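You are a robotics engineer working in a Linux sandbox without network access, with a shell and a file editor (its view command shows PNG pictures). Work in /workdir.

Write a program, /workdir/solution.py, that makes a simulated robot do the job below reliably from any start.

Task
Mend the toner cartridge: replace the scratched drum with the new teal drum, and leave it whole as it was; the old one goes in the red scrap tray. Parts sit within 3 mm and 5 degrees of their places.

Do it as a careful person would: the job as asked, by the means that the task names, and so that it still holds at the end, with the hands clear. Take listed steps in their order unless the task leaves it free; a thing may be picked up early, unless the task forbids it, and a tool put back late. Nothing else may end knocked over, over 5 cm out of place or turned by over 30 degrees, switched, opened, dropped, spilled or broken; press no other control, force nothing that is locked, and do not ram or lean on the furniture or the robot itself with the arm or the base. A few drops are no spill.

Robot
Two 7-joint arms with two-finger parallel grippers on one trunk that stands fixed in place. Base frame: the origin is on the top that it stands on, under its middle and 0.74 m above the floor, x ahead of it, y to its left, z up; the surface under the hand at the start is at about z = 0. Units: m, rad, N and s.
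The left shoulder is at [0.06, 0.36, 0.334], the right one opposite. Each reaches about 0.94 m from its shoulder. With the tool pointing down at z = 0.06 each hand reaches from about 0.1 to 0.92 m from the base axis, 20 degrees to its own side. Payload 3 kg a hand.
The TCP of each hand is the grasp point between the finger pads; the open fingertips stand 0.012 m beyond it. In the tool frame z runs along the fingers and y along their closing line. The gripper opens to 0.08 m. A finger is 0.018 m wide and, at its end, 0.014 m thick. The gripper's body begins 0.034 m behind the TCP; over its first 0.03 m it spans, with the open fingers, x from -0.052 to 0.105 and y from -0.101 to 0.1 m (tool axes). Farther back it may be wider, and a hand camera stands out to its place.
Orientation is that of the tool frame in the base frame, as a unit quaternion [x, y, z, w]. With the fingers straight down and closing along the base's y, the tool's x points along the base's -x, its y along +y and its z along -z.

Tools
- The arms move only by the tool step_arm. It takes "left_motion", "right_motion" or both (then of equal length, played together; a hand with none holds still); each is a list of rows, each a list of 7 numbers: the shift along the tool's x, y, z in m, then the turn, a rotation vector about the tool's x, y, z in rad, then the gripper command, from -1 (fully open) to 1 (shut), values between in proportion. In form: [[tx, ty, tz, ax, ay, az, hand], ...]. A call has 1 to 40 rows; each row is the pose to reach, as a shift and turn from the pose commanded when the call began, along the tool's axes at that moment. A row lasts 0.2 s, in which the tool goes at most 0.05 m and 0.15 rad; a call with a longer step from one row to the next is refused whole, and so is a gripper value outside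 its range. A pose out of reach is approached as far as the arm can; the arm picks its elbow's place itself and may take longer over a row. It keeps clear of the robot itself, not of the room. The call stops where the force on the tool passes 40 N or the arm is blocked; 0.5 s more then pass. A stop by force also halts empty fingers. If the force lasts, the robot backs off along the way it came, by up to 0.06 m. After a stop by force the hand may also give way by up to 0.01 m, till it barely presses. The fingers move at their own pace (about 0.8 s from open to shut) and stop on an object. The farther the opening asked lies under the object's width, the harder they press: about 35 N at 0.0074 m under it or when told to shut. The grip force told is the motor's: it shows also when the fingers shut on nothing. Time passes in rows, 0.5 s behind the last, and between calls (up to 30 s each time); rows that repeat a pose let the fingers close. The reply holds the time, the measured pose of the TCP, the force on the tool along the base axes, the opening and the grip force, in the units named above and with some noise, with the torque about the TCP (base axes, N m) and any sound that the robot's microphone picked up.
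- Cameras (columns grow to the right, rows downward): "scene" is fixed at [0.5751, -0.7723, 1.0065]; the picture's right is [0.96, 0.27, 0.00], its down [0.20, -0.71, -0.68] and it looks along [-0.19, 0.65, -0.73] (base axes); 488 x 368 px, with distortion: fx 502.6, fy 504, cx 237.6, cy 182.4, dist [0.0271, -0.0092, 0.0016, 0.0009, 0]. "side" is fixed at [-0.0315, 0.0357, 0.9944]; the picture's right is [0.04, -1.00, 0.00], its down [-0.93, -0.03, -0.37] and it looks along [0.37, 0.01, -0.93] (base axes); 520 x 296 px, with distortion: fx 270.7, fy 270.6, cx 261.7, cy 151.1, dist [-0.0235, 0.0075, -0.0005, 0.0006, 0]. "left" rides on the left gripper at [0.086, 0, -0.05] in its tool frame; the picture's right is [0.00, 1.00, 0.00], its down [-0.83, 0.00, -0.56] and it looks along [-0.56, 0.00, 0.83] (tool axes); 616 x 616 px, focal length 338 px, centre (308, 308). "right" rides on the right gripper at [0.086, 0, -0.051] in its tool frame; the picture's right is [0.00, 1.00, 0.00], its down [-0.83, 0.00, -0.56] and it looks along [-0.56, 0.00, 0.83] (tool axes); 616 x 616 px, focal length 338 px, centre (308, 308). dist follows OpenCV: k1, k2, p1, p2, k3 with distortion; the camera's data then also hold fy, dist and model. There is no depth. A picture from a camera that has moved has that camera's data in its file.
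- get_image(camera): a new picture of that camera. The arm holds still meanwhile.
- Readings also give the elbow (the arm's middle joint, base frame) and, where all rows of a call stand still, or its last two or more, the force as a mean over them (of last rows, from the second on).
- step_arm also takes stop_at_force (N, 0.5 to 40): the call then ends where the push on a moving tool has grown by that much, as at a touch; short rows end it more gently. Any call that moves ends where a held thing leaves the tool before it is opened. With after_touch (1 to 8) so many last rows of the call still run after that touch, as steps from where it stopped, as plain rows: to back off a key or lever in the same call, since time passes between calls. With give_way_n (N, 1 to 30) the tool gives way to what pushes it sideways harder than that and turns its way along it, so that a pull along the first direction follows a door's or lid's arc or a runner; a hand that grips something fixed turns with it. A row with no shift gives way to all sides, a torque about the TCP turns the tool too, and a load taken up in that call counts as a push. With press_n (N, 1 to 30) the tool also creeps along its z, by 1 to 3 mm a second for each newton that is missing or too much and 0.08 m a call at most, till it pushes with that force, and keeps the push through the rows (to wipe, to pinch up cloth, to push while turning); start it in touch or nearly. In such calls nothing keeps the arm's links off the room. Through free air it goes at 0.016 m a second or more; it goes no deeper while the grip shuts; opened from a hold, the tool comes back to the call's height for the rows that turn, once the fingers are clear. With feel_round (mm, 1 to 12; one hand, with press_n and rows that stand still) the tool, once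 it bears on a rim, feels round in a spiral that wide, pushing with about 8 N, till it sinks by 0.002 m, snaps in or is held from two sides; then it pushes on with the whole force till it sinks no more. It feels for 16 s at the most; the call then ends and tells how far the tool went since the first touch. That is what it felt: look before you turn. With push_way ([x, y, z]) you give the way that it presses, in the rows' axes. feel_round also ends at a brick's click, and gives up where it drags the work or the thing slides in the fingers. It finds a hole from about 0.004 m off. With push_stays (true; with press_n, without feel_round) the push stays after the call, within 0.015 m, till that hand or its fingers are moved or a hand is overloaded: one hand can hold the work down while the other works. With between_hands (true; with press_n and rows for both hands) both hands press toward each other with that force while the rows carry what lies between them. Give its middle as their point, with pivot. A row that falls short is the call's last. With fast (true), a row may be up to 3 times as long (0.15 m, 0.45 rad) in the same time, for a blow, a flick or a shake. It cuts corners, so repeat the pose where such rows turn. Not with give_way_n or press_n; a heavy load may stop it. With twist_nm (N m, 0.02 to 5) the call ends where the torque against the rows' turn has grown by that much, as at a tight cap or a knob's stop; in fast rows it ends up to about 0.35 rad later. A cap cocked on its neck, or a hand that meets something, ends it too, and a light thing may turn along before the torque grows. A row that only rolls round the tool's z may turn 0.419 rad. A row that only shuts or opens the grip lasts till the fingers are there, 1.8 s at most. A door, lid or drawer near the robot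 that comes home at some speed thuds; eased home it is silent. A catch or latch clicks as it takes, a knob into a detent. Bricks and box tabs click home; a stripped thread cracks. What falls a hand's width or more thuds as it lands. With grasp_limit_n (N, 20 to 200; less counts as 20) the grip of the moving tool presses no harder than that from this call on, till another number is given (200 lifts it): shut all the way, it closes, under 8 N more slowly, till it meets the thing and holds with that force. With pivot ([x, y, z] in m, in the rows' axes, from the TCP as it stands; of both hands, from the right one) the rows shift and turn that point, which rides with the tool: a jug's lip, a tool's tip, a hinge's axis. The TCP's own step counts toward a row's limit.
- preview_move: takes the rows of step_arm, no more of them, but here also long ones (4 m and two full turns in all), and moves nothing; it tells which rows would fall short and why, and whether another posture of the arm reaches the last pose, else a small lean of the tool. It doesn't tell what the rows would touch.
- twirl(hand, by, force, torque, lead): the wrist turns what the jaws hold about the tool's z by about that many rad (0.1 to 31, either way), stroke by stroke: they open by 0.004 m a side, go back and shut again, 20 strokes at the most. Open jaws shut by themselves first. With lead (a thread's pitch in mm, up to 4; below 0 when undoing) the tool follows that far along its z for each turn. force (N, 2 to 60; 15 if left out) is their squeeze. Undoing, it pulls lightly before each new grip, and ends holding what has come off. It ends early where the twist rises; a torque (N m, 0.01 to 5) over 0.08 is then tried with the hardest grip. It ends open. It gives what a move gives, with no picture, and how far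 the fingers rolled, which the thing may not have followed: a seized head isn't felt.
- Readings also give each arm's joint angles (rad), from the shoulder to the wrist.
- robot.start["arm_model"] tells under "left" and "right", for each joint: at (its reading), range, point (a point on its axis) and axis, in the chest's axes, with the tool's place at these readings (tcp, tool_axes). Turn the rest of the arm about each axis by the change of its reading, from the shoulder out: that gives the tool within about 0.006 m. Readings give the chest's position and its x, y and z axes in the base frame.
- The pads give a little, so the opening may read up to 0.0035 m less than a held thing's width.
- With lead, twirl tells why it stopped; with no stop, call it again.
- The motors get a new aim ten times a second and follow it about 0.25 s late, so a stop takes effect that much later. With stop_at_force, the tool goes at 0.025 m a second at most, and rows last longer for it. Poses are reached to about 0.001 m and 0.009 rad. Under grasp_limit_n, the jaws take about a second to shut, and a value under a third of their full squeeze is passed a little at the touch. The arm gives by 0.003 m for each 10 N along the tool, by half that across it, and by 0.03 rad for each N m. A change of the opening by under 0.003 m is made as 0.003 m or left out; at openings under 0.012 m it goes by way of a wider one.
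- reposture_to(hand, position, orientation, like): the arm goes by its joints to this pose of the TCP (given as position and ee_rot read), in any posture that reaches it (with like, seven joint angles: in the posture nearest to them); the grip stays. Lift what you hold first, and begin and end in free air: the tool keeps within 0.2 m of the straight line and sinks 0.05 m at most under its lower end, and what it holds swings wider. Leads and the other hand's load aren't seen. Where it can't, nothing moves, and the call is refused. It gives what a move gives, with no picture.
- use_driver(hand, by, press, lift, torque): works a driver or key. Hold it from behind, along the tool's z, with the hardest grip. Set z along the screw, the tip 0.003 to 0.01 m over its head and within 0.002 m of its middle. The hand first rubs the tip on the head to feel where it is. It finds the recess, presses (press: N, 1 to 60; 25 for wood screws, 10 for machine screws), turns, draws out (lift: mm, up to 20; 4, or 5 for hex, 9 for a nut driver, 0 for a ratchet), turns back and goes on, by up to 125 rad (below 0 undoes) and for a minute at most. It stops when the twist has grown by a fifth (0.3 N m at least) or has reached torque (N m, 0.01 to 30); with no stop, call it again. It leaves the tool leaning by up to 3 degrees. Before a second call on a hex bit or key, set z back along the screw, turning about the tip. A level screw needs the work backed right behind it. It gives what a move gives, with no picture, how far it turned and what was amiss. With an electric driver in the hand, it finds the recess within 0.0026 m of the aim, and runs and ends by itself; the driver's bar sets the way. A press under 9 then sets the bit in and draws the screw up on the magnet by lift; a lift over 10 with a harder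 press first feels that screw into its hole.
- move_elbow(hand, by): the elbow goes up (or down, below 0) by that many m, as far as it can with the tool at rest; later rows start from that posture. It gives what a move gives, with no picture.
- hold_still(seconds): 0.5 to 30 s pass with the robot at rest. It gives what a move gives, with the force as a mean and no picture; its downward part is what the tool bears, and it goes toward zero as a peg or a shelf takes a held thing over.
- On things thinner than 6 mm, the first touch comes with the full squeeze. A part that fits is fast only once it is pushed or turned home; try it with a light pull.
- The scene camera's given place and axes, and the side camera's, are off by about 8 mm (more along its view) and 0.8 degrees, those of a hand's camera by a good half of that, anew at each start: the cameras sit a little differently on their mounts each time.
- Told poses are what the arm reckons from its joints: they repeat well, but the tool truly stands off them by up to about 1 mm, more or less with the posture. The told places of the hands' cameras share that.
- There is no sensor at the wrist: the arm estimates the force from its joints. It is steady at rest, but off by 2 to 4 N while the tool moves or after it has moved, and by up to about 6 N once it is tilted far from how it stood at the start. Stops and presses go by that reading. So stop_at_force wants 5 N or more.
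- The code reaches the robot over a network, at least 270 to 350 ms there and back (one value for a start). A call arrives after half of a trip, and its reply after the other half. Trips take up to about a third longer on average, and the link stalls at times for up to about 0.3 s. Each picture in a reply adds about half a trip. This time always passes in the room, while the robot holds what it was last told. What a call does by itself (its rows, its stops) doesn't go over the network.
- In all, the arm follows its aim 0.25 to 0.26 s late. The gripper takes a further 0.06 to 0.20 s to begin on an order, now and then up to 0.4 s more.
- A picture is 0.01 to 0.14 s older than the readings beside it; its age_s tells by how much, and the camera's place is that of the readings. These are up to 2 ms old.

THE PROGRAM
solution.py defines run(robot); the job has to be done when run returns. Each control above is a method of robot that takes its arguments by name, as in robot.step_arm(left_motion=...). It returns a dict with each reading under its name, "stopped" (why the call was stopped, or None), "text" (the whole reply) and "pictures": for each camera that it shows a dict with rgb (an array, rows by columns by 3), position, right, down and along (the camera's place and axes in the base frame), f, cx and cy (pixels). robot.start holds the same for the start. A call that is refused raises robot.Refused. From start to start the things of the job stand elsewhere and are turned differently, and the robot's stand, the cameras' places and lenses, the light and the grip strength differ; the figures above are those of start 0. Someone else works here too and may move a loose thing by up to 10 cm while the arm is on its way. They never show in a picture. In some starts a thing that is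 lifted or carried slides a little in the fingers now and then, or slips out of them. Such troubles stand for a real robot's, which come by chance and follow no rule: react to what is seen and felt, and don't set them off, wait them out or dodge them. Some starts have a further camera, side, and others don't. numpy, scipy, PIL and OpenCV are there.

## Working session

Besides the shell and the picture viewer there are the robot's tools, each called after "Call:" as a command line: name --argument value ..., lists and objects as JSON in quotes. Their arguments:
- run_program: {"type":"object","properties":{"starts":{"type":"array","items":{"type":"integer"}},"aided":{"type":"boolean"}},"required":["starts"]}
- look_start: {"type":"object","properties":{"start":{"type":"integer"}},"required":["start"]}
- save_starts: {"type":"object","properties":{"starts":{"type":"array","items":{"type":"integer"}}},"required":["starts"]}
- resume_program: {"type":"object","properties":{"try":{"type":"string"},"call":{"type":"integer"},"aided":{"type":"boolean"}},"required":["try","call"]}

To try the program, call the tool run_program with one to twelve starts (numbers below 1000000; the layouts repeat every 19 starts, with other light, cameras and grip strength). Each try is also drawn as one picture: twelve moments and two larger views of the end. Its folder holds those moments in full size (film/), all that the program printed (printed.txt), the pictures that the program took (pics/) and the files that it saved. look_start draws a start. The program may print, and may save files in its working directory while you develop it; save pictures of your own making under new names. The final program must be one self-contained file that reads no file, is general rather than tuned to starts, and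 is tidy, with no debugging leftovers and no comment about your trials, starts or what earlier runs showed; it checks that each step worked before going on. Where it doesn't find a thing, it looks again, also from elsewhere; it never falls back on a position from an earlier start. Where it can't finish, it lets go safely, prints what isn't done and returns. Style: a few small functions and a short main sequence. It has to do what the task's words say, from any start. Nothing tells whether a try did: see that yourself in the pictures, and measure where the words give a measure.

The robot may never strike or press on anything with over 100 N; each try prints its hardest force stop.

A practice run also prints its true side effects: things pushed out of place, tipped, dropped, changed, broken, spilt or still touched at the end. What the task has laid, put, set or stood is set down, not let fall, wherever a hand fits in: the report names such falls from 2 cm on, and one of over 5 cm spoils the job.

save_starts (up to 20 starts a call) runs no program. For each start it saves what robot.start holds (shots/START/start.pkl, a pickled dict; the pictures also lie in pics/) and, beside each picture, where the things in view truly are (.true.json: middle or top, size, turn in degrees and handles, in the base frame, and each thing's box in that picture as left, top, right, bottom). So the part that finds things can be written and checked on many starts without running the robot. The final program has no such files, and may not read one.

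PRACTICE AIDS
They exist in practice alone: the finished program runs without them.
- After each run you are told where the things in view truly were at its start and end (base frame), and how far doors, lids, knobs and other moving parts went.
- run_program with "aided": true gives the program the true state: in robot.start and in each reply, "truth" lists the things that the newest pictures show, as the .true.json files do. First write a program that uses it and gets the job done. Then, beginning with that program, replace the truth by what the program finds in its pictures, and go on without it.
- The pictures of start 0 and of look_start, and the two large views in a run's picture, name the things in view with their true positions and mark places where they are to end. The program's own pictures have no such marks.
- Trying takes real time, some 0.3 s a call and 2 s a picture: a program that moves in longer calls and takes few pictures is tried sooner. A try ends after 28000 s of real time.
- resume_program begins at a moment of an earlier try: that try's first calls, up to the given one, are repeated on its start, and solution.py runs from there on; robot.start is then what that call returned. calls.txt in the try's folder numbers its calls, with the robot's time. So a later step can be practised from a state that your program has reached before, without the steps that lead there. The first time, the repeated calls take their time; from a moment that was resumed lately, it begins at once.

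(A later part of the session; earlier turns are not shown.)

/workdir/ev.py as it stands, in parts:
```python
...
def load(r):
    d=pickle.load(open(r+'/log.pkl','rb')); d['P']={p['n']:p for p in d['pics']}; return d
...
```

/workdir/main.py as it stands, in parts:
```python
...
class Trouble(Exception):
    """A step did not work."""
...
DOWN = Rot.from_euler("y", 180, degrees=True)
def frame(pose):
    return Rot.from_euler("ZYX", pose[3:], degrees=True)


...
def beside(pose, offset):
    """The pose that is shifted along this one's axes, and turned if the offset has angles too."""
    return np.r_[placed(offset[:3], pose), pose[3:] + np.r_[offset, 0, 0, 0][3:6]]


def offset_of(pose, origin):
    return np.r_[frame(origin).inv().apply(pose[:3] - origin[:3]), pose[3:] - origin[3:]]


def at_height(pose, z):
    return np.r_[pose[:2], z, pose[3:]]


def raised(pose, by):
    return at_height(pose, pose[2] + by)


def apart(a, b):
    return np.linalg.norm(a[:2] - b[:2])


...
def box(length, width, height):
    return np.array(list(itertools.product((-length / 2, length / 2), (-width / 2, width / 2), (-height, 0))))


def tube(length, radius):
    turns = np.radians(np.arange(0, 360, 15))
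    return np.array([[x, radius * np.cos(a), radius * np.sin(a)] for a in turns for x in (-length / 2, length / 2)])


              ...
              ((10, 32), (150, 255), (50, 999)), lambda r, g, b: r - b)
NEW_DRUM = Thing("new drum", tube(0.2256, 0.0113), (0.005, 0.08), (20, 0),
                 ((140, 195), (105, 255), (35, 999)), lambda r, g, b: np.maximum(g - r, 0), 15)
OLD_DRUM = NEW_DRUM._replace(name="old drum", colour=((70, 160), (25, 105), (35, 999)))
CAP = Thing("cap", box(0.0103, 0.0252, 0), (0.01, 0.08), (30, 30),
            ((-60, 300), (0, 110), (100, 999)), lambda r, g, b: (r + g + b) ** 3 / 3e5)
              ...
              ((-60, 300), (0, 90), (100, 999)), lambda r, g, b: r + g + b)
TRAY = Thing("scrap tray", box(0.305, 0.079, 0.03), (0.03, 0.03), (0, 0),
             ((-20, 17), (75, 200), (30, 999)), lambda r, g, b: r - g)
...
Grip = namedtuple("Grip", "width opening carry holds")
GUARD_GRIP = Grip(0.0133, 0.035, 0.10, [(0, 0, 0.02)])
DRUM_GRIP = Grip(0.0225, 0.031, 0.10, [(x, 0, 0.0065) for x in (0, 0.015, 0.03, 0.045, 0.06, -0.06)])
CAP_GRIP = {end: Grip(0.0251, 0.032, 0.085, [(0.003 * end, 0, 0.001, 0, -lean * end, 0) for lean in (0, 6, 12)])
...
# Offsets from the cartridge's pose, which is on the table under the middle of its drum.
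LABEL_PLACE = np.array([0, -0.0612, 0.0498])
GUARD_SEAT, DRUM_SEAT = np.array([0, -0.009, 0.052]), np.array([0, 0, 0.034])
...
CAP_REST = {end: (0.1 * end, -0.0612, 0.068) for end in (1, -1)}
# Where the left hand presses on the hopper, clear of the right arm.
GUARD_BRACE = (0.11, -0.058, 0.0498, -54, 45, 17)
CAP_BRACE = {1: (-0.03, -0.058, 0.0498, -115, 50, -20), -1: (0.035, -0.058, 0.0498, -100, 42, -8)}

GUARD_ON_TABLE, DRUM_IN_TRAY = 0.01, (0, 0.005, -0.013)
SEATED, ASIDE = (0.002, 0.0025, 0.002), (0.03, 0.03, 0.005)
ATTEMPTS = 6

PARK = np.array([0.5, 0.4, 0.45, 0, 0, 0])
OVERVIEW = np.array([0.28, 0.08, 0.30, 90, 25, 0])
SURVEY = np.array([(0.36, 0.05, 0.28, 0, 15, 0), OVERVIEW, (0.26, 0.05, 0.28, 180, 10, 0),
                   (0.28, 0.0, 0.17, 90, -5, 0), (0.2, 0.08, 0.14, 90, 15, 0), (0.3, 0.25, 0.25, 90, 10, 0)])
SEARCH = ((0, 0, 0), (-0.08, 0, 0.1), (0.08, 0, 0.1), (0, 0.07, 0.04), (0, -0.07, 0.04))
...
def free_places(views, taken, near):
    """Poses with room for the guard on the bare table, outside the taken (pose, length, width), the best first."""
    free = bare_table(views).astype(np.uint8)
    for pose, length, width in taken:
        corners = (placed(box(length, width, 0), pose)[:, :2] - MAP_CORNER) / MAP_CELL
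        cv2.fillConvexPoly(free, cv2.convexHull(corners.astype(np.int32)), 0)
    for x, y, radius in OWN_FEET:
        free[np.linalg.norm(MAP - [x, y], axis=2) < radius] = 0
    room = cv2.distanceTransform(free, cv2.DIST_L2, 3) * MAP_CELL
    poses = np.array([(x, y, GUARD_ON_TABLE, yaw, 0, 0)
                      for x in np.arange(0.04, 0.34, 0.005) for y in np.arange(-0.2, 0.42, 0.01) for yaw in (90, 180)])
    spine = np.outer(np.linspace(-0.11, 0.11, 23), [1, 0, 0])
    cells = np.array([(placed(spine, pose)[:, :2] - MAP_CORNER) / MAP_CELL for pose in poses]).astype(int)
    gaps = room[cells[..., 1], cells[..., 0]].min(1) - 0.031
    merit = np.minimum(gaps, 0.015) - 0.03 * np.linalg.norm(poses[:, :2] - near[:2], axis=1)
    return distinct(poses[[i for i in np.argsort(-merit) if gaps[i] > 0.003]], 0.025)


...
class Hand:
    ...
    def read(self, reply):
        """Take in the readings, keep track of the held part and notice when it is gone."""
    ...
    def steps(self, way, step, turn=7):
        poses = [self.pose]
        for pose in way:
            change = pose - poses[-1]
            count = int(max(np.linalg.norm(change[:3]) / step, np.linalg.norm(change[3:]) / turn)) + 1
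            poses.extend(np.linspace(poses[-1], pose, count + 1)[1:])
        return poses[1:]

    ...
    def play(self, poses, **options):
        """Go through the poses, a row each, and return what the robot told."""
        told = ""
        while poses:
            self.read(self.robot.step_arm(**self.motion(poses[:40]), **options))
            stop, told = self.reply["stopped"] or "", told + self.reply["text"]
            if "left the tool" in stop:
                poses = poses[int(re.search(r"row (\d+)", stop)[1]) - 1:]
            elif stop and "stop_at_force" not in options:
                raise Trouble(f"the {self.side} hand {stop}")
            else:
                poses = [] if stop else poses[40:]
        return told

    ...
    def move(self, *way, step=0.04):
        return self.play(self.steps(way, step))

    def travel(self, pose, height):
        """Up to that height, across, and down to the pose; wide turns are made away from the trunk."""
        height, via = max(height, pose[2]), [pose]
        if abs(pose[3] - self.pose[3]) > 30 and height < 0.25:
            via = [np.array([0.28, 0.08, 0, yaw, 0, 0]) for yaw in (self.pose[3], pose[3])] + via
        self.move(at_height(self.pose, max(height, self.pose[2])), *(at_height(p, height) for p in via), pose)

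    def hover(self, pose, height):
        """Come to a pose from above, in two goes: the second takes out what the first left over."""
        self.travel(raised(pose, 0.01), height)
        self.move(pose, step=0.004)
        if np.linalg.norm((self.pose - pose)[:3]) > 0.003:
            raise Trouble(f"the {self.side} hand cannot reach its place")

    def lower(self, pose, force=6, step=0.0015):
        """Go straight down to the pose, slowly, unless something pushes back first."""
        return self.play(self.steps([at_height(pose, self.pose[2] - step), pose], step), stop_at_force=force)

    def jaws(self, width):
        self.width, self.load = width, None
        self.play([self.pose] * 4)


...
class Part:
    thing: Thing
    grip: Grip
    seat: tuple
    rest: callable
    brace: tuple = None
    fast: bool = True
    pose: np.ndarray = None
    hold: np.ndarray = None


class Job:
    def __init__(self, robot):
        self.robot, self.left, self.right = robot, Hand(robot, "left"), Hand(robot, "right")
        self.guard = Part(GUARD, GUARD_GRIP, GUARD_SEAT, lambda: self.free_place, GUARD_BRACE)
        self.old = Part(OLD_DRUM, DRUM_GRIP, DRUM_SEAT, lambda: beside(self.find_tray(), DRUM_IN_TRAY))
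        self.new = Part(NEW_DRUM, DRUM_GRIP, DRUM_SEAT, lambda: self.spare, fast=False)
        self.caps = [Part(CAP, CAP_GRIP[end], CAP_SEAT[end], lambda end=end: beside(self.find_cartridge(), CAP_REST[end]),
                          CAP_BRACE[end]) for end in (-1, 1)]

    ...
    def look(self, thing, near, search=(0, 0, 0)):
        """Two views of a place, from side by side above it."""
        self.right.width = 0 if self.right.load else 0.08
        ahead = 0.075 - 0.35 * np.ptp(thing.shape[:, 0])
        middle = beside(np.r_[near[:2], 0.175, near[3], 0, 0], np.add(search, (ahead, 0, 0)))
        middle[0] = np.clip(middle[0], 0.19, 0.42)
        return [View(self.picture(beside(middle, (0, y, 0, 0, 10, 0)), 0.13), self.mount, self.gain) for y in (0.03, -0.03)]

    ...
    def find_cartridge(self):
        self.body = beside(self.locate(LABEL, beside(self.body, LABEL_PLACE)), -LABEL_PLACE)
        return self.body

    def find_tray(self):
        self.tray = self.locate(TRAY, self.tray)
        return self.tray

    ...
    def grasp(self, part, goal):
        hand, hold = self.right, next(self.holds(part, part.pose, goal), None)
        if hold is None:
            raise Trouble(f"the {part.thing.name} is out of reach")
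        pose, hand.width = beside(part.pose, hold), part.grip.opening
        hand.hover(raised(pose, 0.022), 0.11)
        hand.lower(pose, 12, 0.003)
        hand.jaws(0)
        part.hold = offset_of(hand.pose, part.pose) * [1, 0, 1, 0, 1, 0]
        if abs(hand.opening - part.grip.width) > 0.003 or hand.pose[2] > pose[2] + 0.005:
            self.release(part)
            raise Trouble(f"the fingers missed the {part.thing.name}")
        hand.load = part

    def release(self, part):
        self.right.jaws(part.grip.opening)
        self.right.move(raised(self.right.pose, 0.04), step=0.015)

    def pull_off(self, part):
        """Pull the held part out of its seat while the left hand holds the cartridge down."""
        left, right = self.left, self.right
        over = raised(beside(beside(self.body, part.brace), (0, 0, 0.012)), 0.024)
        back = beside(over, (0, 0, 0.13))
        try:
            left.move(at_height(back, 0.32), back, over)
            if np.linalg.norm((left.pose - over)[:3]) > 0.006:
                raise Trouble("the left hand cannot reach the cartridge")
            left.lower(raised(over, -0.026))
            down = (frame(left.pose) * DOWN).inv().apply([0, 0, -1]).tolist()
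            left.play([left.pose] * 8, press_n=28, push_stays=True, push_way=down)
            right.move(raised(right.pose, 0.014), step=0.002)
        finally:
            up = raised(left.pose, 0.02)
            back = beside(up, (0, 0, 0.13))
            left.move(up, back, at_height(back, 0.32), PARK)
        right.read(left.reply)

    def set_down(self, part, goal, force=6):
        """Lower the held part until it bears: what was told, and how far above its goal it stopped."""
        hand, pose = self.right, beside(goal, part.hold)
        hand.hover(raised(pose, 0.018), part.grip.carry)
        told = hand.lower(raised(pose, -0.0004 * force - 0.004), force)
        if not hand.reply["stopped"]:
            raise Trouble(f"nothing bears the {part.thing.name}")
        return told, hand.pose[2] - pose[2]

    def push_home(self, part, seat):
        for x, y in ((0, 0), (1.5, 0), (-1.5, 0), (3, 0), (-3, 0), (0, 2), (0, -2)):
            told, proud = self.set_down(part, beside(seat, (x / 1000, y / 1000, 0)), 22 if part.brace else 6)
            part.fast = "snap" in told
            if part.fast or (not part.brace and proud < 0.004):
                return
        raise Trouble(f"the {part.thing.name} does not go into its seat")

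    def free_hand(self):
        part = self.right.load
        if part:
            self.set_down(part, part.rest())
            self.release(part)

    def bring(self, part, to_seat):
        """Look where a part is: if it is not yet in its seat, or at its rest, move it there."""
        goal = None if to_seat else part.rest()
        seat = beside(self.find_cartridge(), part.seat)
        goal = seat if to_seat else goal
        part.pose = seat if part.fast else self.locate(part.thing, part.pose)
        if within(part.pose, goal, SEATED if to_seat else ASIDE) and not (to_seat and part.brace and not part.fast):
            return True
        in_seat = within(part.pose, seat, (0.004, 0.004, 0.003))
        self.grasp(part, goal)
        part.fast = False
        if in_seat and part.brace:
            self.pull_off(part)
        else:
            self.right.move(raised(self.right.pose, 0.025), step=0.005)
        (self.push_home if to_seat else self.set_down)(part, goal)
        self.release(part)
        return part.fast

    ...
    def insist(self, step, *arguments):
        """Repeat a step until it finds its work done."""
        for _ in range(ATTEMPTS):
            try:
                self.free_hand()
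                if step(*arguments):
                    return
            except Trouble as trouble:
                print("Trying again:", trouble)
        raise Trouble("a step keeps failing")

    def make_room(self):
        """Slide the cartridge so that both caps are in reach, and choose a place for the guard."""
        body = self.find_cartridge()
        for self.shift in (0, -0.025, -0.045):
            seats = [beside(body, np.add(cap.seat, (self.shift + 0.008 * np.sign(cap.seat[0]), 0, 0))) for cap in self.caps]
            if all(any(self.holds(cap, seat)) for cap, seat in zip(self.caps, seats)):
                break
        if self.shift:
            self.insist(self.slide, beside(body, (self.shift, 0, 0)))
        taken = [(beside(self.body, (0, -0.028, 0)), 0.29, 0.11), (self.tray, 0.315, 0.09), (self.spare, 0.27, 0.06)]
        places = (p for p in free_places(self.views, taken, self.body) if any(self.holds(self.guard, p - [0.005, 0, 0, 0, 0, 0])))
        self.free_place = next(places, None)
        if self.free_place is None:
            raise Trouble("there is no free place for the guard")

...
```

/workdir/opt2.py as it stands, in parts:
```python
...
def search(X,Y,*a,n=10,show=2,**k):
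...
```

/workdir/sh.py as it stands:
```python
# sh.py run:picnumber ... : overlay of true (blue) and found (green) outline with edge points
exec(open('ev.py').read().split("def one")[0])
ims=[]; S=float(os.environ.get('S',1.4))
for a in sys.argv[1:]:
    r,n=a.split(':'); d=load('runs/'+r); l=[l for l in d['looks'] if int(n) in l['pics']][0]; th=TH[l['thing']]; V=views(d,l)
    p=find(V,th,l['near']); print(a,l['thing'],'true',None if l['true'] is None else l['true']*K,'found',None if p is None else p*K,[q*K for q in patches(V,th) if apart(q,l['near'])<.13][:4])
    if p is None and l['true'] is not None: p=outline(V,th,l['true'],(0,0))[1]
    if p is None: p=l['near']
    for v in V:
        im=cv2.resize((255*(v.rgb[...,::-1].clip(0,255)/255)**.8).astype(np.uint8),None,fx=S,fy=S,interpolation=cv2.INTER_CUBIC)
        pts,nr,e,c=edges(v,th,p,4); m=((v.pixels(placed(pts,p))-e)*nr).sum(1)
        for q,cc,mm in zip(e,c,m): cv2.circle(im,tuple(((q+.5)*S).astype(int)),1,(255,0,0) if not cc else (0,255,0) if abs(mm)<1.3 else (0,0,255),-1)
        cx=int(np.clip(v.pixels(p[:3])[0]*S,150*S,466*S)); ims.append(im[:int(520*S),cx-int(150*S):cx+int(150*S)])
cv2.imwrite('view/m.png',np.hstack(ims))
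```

```bash
cd /workdir && cp main.py main_v3.py && python3 - <<'EOF'
s=open('main.py').read()
def rep(a,b,n=1):
    global s
    assert s.count(a)==n,(a,s.count(a))
    s=s.replace(a,b)
rep('tube(0.2256, 0.0113)','tube(0.2256, 0.0116)')
rep('OLD_DRUM = NEW_DRUM._replace(name="old drum", colour=','OLD_DRUM = NEW_DRUM._replace(name="old drum", shape=tube(0.2242, 0.011), colour=')
rep('box(0.0103, 0.0252, 0)','box(0.0107, 0.0255, 0)')
rep('box(0.305, 0.079, 0.03)','box(0.309, 0.0836, 0.03)')
rep('np.array([0, -0.0612, 0.0498])','np.array([0, -0.0617, 0.0498])')
rep('''DRUM_GRIP = Grip(0.0225, 0.031, 0.10, [(x, 0, 0.0065) for x in (0, 0.015, 0.03, 0.045, 0.06, -0.06)])''',
'''DRUM_GRIP = Grip(0.0225, 0.031, 0.10, [(x, -0.0001 * roll, 0.0065, 0, 0, roll)
                                       for x in (0, 0.03, -0.03, 0.06, -0.06) for roll in (0, -20, 20)])''')
rep('''GUARD_BRACE = (0.11, -0.058,''','''GUARD_BRACE = (0.11, -0.056,''')
rep('''{1: (-0.03, -0.058, 0.0498, -115, 50, -20), -1: (0.035, -0.058, 0.0498, -100, 42, -8)}''','''{1: (-0.03, -0.049, 0.0498, -115, 50, -20), -1: (0.035, -0.049, 0.0498, -100, 42, -8)}''')
rep('ATTEMPTS = 6','ATTEMPTS = 12')
rep('''OVERVIEW = np.array([0.28, 0.08, 0.30, 90, 25, 0])
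''','''OVERVIEW = np.array([0.28, 0.08, 0.30, 90, 25, 0])
OVERVIEW_JOINTS = [0.8, 0.12, 0.4, 1.98, -0.2, 1.47, -0.3]
''')
rep('for yaw in (90, 180)])','for yaw in (90, 120, 150, 180)])')
rep('''                poses = [] if stop else poses[40:]
''','''                poses = [] if stop else self.steps(poses[40:], 0.041, 7.1)
''')
rep('''                poses = poses[int(re.search(r"row (\\d+)", stop)[1]) - 1:]
''','''                poses = self.steps(poses[int(re.search(r"row (\\d+)", stop)[1]) - 1:], 0.041, 7.1)
''')
rep('''        if abs(pose[3] - self.pose[3]) > 30 and height < 0.25:
            via = [np.array([0.28, 0.08, 0, yaw, 0, 0]) for yaw in (self.pose[3], pose[3])] + via
''','''        past_other_arm = max(pose[1], self.pose[1]) > 0.28 and apart(pose, self.pose) > 0.12
        if height < 0.25 and (abs(pose[3] - self.pose[3]) > 30 or past_other_arm):
            via = [np.array([0.28, 0.1, 0, yaw, 0, 0]) for yaw in (self.pose[3], pose[3])] + via
''')
rep('''    def lower(self, pose, force=6, step=0.0015):
        """Go straight down to the pose, slowly, unless something pushes back first."""
        return self.play(self.steps([at_height(pose, self.pose[2] - step), pose], step), stop_at_force=force)
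''','''    def feel(self, start, pose, force=6, step=0.0015):
        """Go slowly along the line between two poses, unless something pushes back first."""
        count = int(np.linalg.norm((pose - start)[:3]) / step) + 2
        return self.play(list(np.linspace(start, pose, count)[1:]), stop_at_force=force)

    def withdraw(self):
        """Go up to the overview and take the usual posture, which drifts in work close to the trunk."""
        self.travel(OVERVIEW, 0.2)
        turn = (frame(OVERVIEW) * DOWN).as_quat().tolist()
        self.read(self.robot.reposture_to(hand=self.side, position=OVERVIEW[:3].tolist(), orientation=turn, like=OVERVIEW_JOINTS))
''')
rep('''    hold: np.ndarray = None
''','''    hold: np.ndarray = None
    misses: int = 0
''')
rep('lambda: beside(self.find_tray(), DRUM_IN_TRAY)','lambda: beside(self.tray, DRUM_IN_TRAY)')
rep('lambda end=end: beside(self.find_cartridge(), CAP_REST[end])','lambda end=end: beside(self.body, CAP_REST[end])')
rep('''        middle[0] = np.clip(middle[0], 0.19, 0.42)
''','''        middle[0] = np.clip(middle[0], 0.19 if middle[1] < 0.27 else 0.29, 0.42)
''')
rep('''        hand, hold = self.right, next(self.holds(part, part.pose, goal), None)
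        if hold is None:
            raise Trouble(f"the {part.thing.name} is out of reach")
        pose, hand.width = beside(part.pose, hold), part.grip.opening
        hand.hover(raised(pose, 0.022), 0.11)
        hand.lower(pose, 12, 0.003)
        hand.jaws(0)
        part.hold = offset_of(hand.pose, part.pose) * [1, 0, 1, 0, 1, 0]
        if abs(hand.opening - part.grip.width) > 0.003 or hand.pose[2] > pose[2] + 0.005:
            self.release(part)
            raise Trouble(f"the fingers missed the {part.thing.name}")
        hand.load = part
''','''        """Take hold of a part; after a miss, the next way to hold it is tried."""
        hand, holds = self.right, itertools.cycle(self.holds(part, part.pose, goal))
        hold = next(itertools.islice(holds, part.misses, None), None)
        if hold is None:
            raise Trouble(f"the {part.thing.name} is out of reach")
        pose, hand.width = beside(part.pose, hold), part.grip.opening
        above = beside(pose, (0, 0, 0.022))
        hand.hover(above, 0.11)
        hand.feel(above, pose, 12, 0.003)
        if hand.pose[2] < pose[2] + 0.005:
            hand.jaws(0)
        if abs(hand.opening - part.grip.width) > 0.003:
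            part.misses += 1
            self.release(part)
            raise Trouble(f"the fingers missed the {part.thing.name}")
        part.hold = offset_of(hand.pose, part.pose) * [1, 0, 1, 0, 1, 0]
        hand.load, part.misses = part, 0
''')
rep('''            left.lower(raised(over, -0.026))
''','''            left.feel(over, raised(over, -0.026))
''')
rep('''            left.play([left.pose] * 8, press_n=28, push_stays=True, push_way=down)
            right.move(raised(right.pose, 0.014), step=0.002)
''','''            left.play([left.pose] * 8, press_n=25, push_stays=True, push_way=down)
            told = right.feel(right.pose, raised(right.pose, 0.014), 35, 0.002)
            if right.reply["stopped"] and "pop" not in told:
                self.release(part)
                raise Trouble(f"the {part.thing.name} does not come off")
''')
rep('''        told = hand.lower(raised(pose, -0.0004 * force - 0.004), force)
''','''        told = hand.feel(raised(pose, 0.018), raised(pose, -0.0004 * force - 0.004), force)
''')
rep('''((0, 0), (1.5, 0), (-1.5, 0), (3, 0), (-3, 0), (0, 2), (0, -2)):
            told, proud = self.set_down(part, beside(seat, (x / 1000, y / 1000, 0)), 22 if part.brace else 6)''','''(0, 0.002, -0.002):
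            told, proud = self.set_down(part, beside(seat, (x, 0, 0)), 30 if part.brace else 6)''')
rep('for x, y in (0, 0.002','for x in (0, 0.002')
rep('''        goal = None if to_seat else part.rest()
        seat = beside(self.find_cartridge(), part.seat)
        goal = seat if to_seat else goal
''','''        if part is self.old:
            self.find_tray()
        seat = beside(self.find_cartridge(), part.seat)
        goal = seat if to_seat else part.rest()
''')
rep('''                self.free_hand()
                if step''','''                self.free_hand()
                self.right.withdraw()
                if step''')
rep('''if any(self.holds(self.guard, p - [0.005, 0, 0, 0, 0, 0])))''','''if any(self.holds(self.guard, *(p + d for d in LEEWAY))))''')
rep('''ATTEMPTS = 12
''','''LEEWAY = np.array([(-0.005, 0, 0, 0, 0, 0), (0.02, 0.02, 0, 0, 0, 0)])
ATTEMPTS = 12
''')
open('main.py','w').write(s)
EOF
OMP_NUM_THREADS=1 python3 ev.py 032; cat main.py dev.py > solution.py
```

```text
('cap', 68) n 12 mean [ 0.1 -0.3 -0.8 -0.1] sd [0.5 0.4 0.7 0.2 0.  0. ] fit min/med 1.00 1.00 t0.6
      032_start5 132 [ 0.4  0.2 -2.2  0.2  0.  -0. ] 1.00 0
('cartridge', 48) n 19 mean [ 0.3 -0.5 -0.   0. ] sd [0.5 0.5 0.  0.2 0.  0. ] fit min/med 0.99 1.00 t0.2
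('guard', 8) n 5 mean [0.1 0.  1.1 0. ] sd [0.6 0.4 0.3 0.1 0.  0. ] fit min/med 0.75 0.80 t0.1
('new drum', 24) n 6 mean [ 0.1 -0.3 -0.1  0.1] sd [0.4 0.4 0.5 0.2 0.  0. ] fit min/med 0.98 1.00 t0.1
('new drum', 32) n 4 mean [ 0.4 -0.3 -0.5 -0. ] sd [0.6 0.6 0.7 0.2 0.  0. ] fit min/med 0.92 0.97 t0.1
('new drum', 44) n 5 mean [ 0.6  0.3 -0.2  0.1] sd [0.3 0.1 0.2 0.2 0.2 0. ] fit min/med 0.94 0.96 t0.4
('old drum', 16) n 5 mean [-0.  -0.   0.3 -0.1] sd [0.5 0.5 0.6 0.2 0.  0. ] fit min/med 0.78 0.84 t0.1
('scrap tray', 32) n 5 mean [-0.2 -0.3 -0.   0. ] sd [0.5 0.3 0.  0.  0.  0. ] fit min/med 0.00 0.73 t0.3
      032_start5 136 None 0.00 0
```

```bash
cd /workdir && S=1 python3 sh.py 032_start5:136 032_start0:129
```

```text
032_start5:136 scrap tray true [388.  90.  30.  90.   0.   0.] found None [array([387.9,  88.7,  30. ,  90. ,   0. ,   0. ])]
032_start0:129 scrap tray true [438.  40.  30.  90.   0.   0.] found [438.2  40.3  30.   90.    0.   -0. ] [array([437.5,  39.1,  30. ,  90.1,   0. ,   0. ]), array([437.5,  31.6,  30. ,  90. ,   0. ,   0. ])]
```

View /workdir/view/m.png

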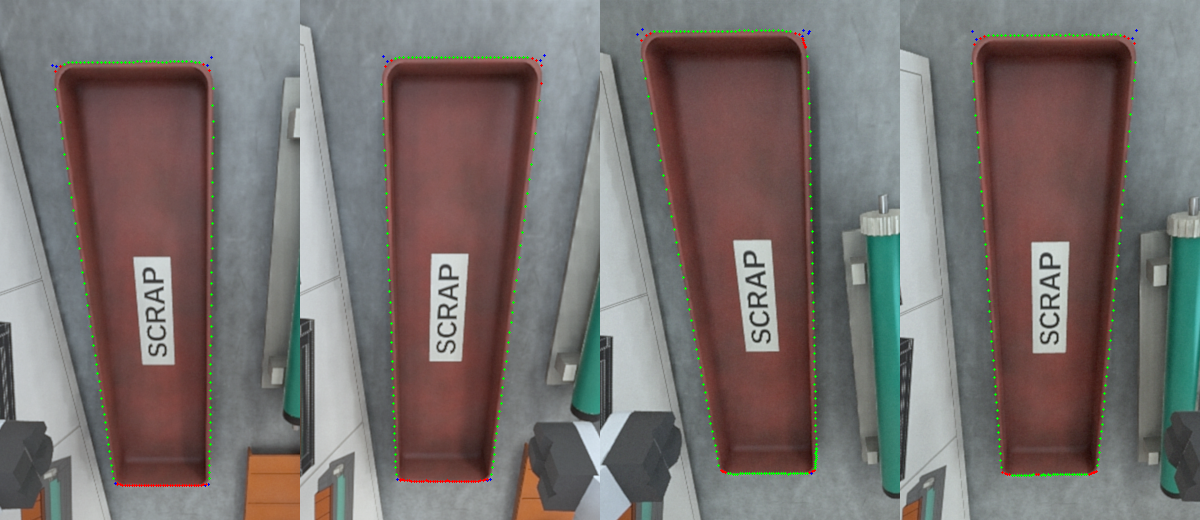

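```bash
cd /workdir && python3 - <<'EOF'
import json,glob,collections
S=collections.defaultdict(collections.Counter)
for f in glob.glob('shots/*/pics/*scene*.true.json'):
    d=json.load(open(f))
    for t in (d if isinstance(d,list) else d.get('things',d.get('truth',[]))):
        S[t['name']][tuple(t.get('size',()))]+=1
for k,v in S.items(): print(k,dict(v))
EOF
cat fd.py; for s in 0 5 12 10 2; do python3 fd.py "scrap tray" 032_start$s | tail -2; done
```

```text
new teal drum {(0.268, 0.029, 0.029): 39}
bearing cap {(0.011, 0.026, 0.018): 78}
drum guard {(0.244, 0.058, 0.029): 39}
scratched drum {(0.268, 0.029, 0.029): 34}
tray {(0.304, 0.078): 39}
key chart {(0.42, 0.193, 0.265): 30}
cartridge leaflet {(0.42, 0.193, 0.265): 38}
six key cap {(0.018, 0.018, 0.018): 30}
red scrap tray {(0.31, 0.084, 0.03): 38}
lock key cap {(0.018, 0.018, 0.018): 27}
zero key cap {(0.037, 0.018, 0.018): 22}
point key cap {(0.018, 0.018, 0.018): 19}
drum cradle {(0.22, 0.052, 0.024): 30}
minus key cap {(0.018, 0.018, 0.018): 17}
key drying rack {(0.148, 0.14, 0.013): 18}
back key cap {(0.018, 0.018, 0.018): 5}
two key cap {(0.018, 0.018, 0.018): 7}
refilled toner cartridge {(0.282, 0.103, 0.05): 3}
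eight key cap {(0.018, 0.018, 0.018): 1}
exec(open('ev.py').read().split("def one")[0])
name=sys.argv[1]; th0=TH[name]; data=[]
for r in [r for a in sys.argv[2:] for r in sorted(glob.glob('runs/'+a+'*'))]:
    d=load(r); L=[l for l in d['looks'] if l['thing']==name and l['true'] is not None and l['tilt']<2 or (l['thing']==name and 'drum' in name)]
    for l in L[:1]+L[-1:]: data.append((views(d,l),l['true']))
for V,t in data:
    sc=np.array([1.,1,1]); pose=t.copy()
    for reach in (8,4,3,2):
        th=th0._replace(shape=th0.shape*sc); seen=[edges(v,th,pose,reach) for v in V]
        def m(x):
            s=np.array([x[4],x[5],x[5] if 'drum' in name else 1])
            return np.concatenate([((v.pixels(placed(p*s,np.r_[x[:4],0,0]))-e)*n).sum(1)*c for v,(p,n,e,c) in zip(V,seen)])
        x=least_squares(m,np.r_[pose[:4],1,1],loss='cauchy',f_scale=reach/5,x_scale=[.01,.01,.01,5,.05,.05]).x
        pose=np.r_[x[:4],0,0]; sc=sc*[x[4],x[5],x[5] if 'drum' in name else 1]
    print(round(t[2]*1000),(offset_of(pose,t)*K)[:4],np.ptp(th0.shape*sc,axis=0)*1000,'%.2f'%(abs(m(x))<1).mean())
30 [-0.  -0.2 -0.6 -0. ] [308.5  83.4  30. ] 0.93
30 [ 0.5 -0.5 -1.1 -0. ] [309.5  83.7  30. ] 0.92
30 [ 0.3 -0.4 -2.3 -0.1] [309.3  83.9  30. ] 0.93
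30 [ 0.6 -0.5 -2.7 -0. ] [309.9  84.1  30. ] 0.94
30 [-0.8 -0.9 -1.  -0. ] [309.9  83.8  30. ] 0.93
30 [-0.4 -0.8 -1.3 -0.1] [310.1  84.1  30. ] 0.95
30 [-0.5 -0.2  0.7  0. ] [306.9  82.6  30. ] 0.92
30 [-0.1 -0.2 -0.   0. ] [307.8  83.1  30. ] 0.93
30 [-0.1  0.  -1.3  0.1] [310.2  83.9  30. ] 0.92
30 [-0.6 -0.  -0.1  0. ] [308.6  83.5  30. ] 0.92
```

```bash
cd /workdir && sed -i 's/box(0.309, 0.0836, 0.03), (0.03, 0.03)/box(0.31, 0.084, 0.03), (0.026, 0.034)/' main.py && OMP_NUM_THREADS=1 T="scrap tray" E=3 python3 ev.py 032; cat main.py dev.py > solution.py
```

```text
('scrap tray', 32) n 12 mean [ 0.1 -0.4 -1.6 -0. ] sd [0.5 0.3 0.6 0.  0.  0. ] fit min/med 0.45 0.76 t0.3
      032_start12 160 None 0.45 0
```

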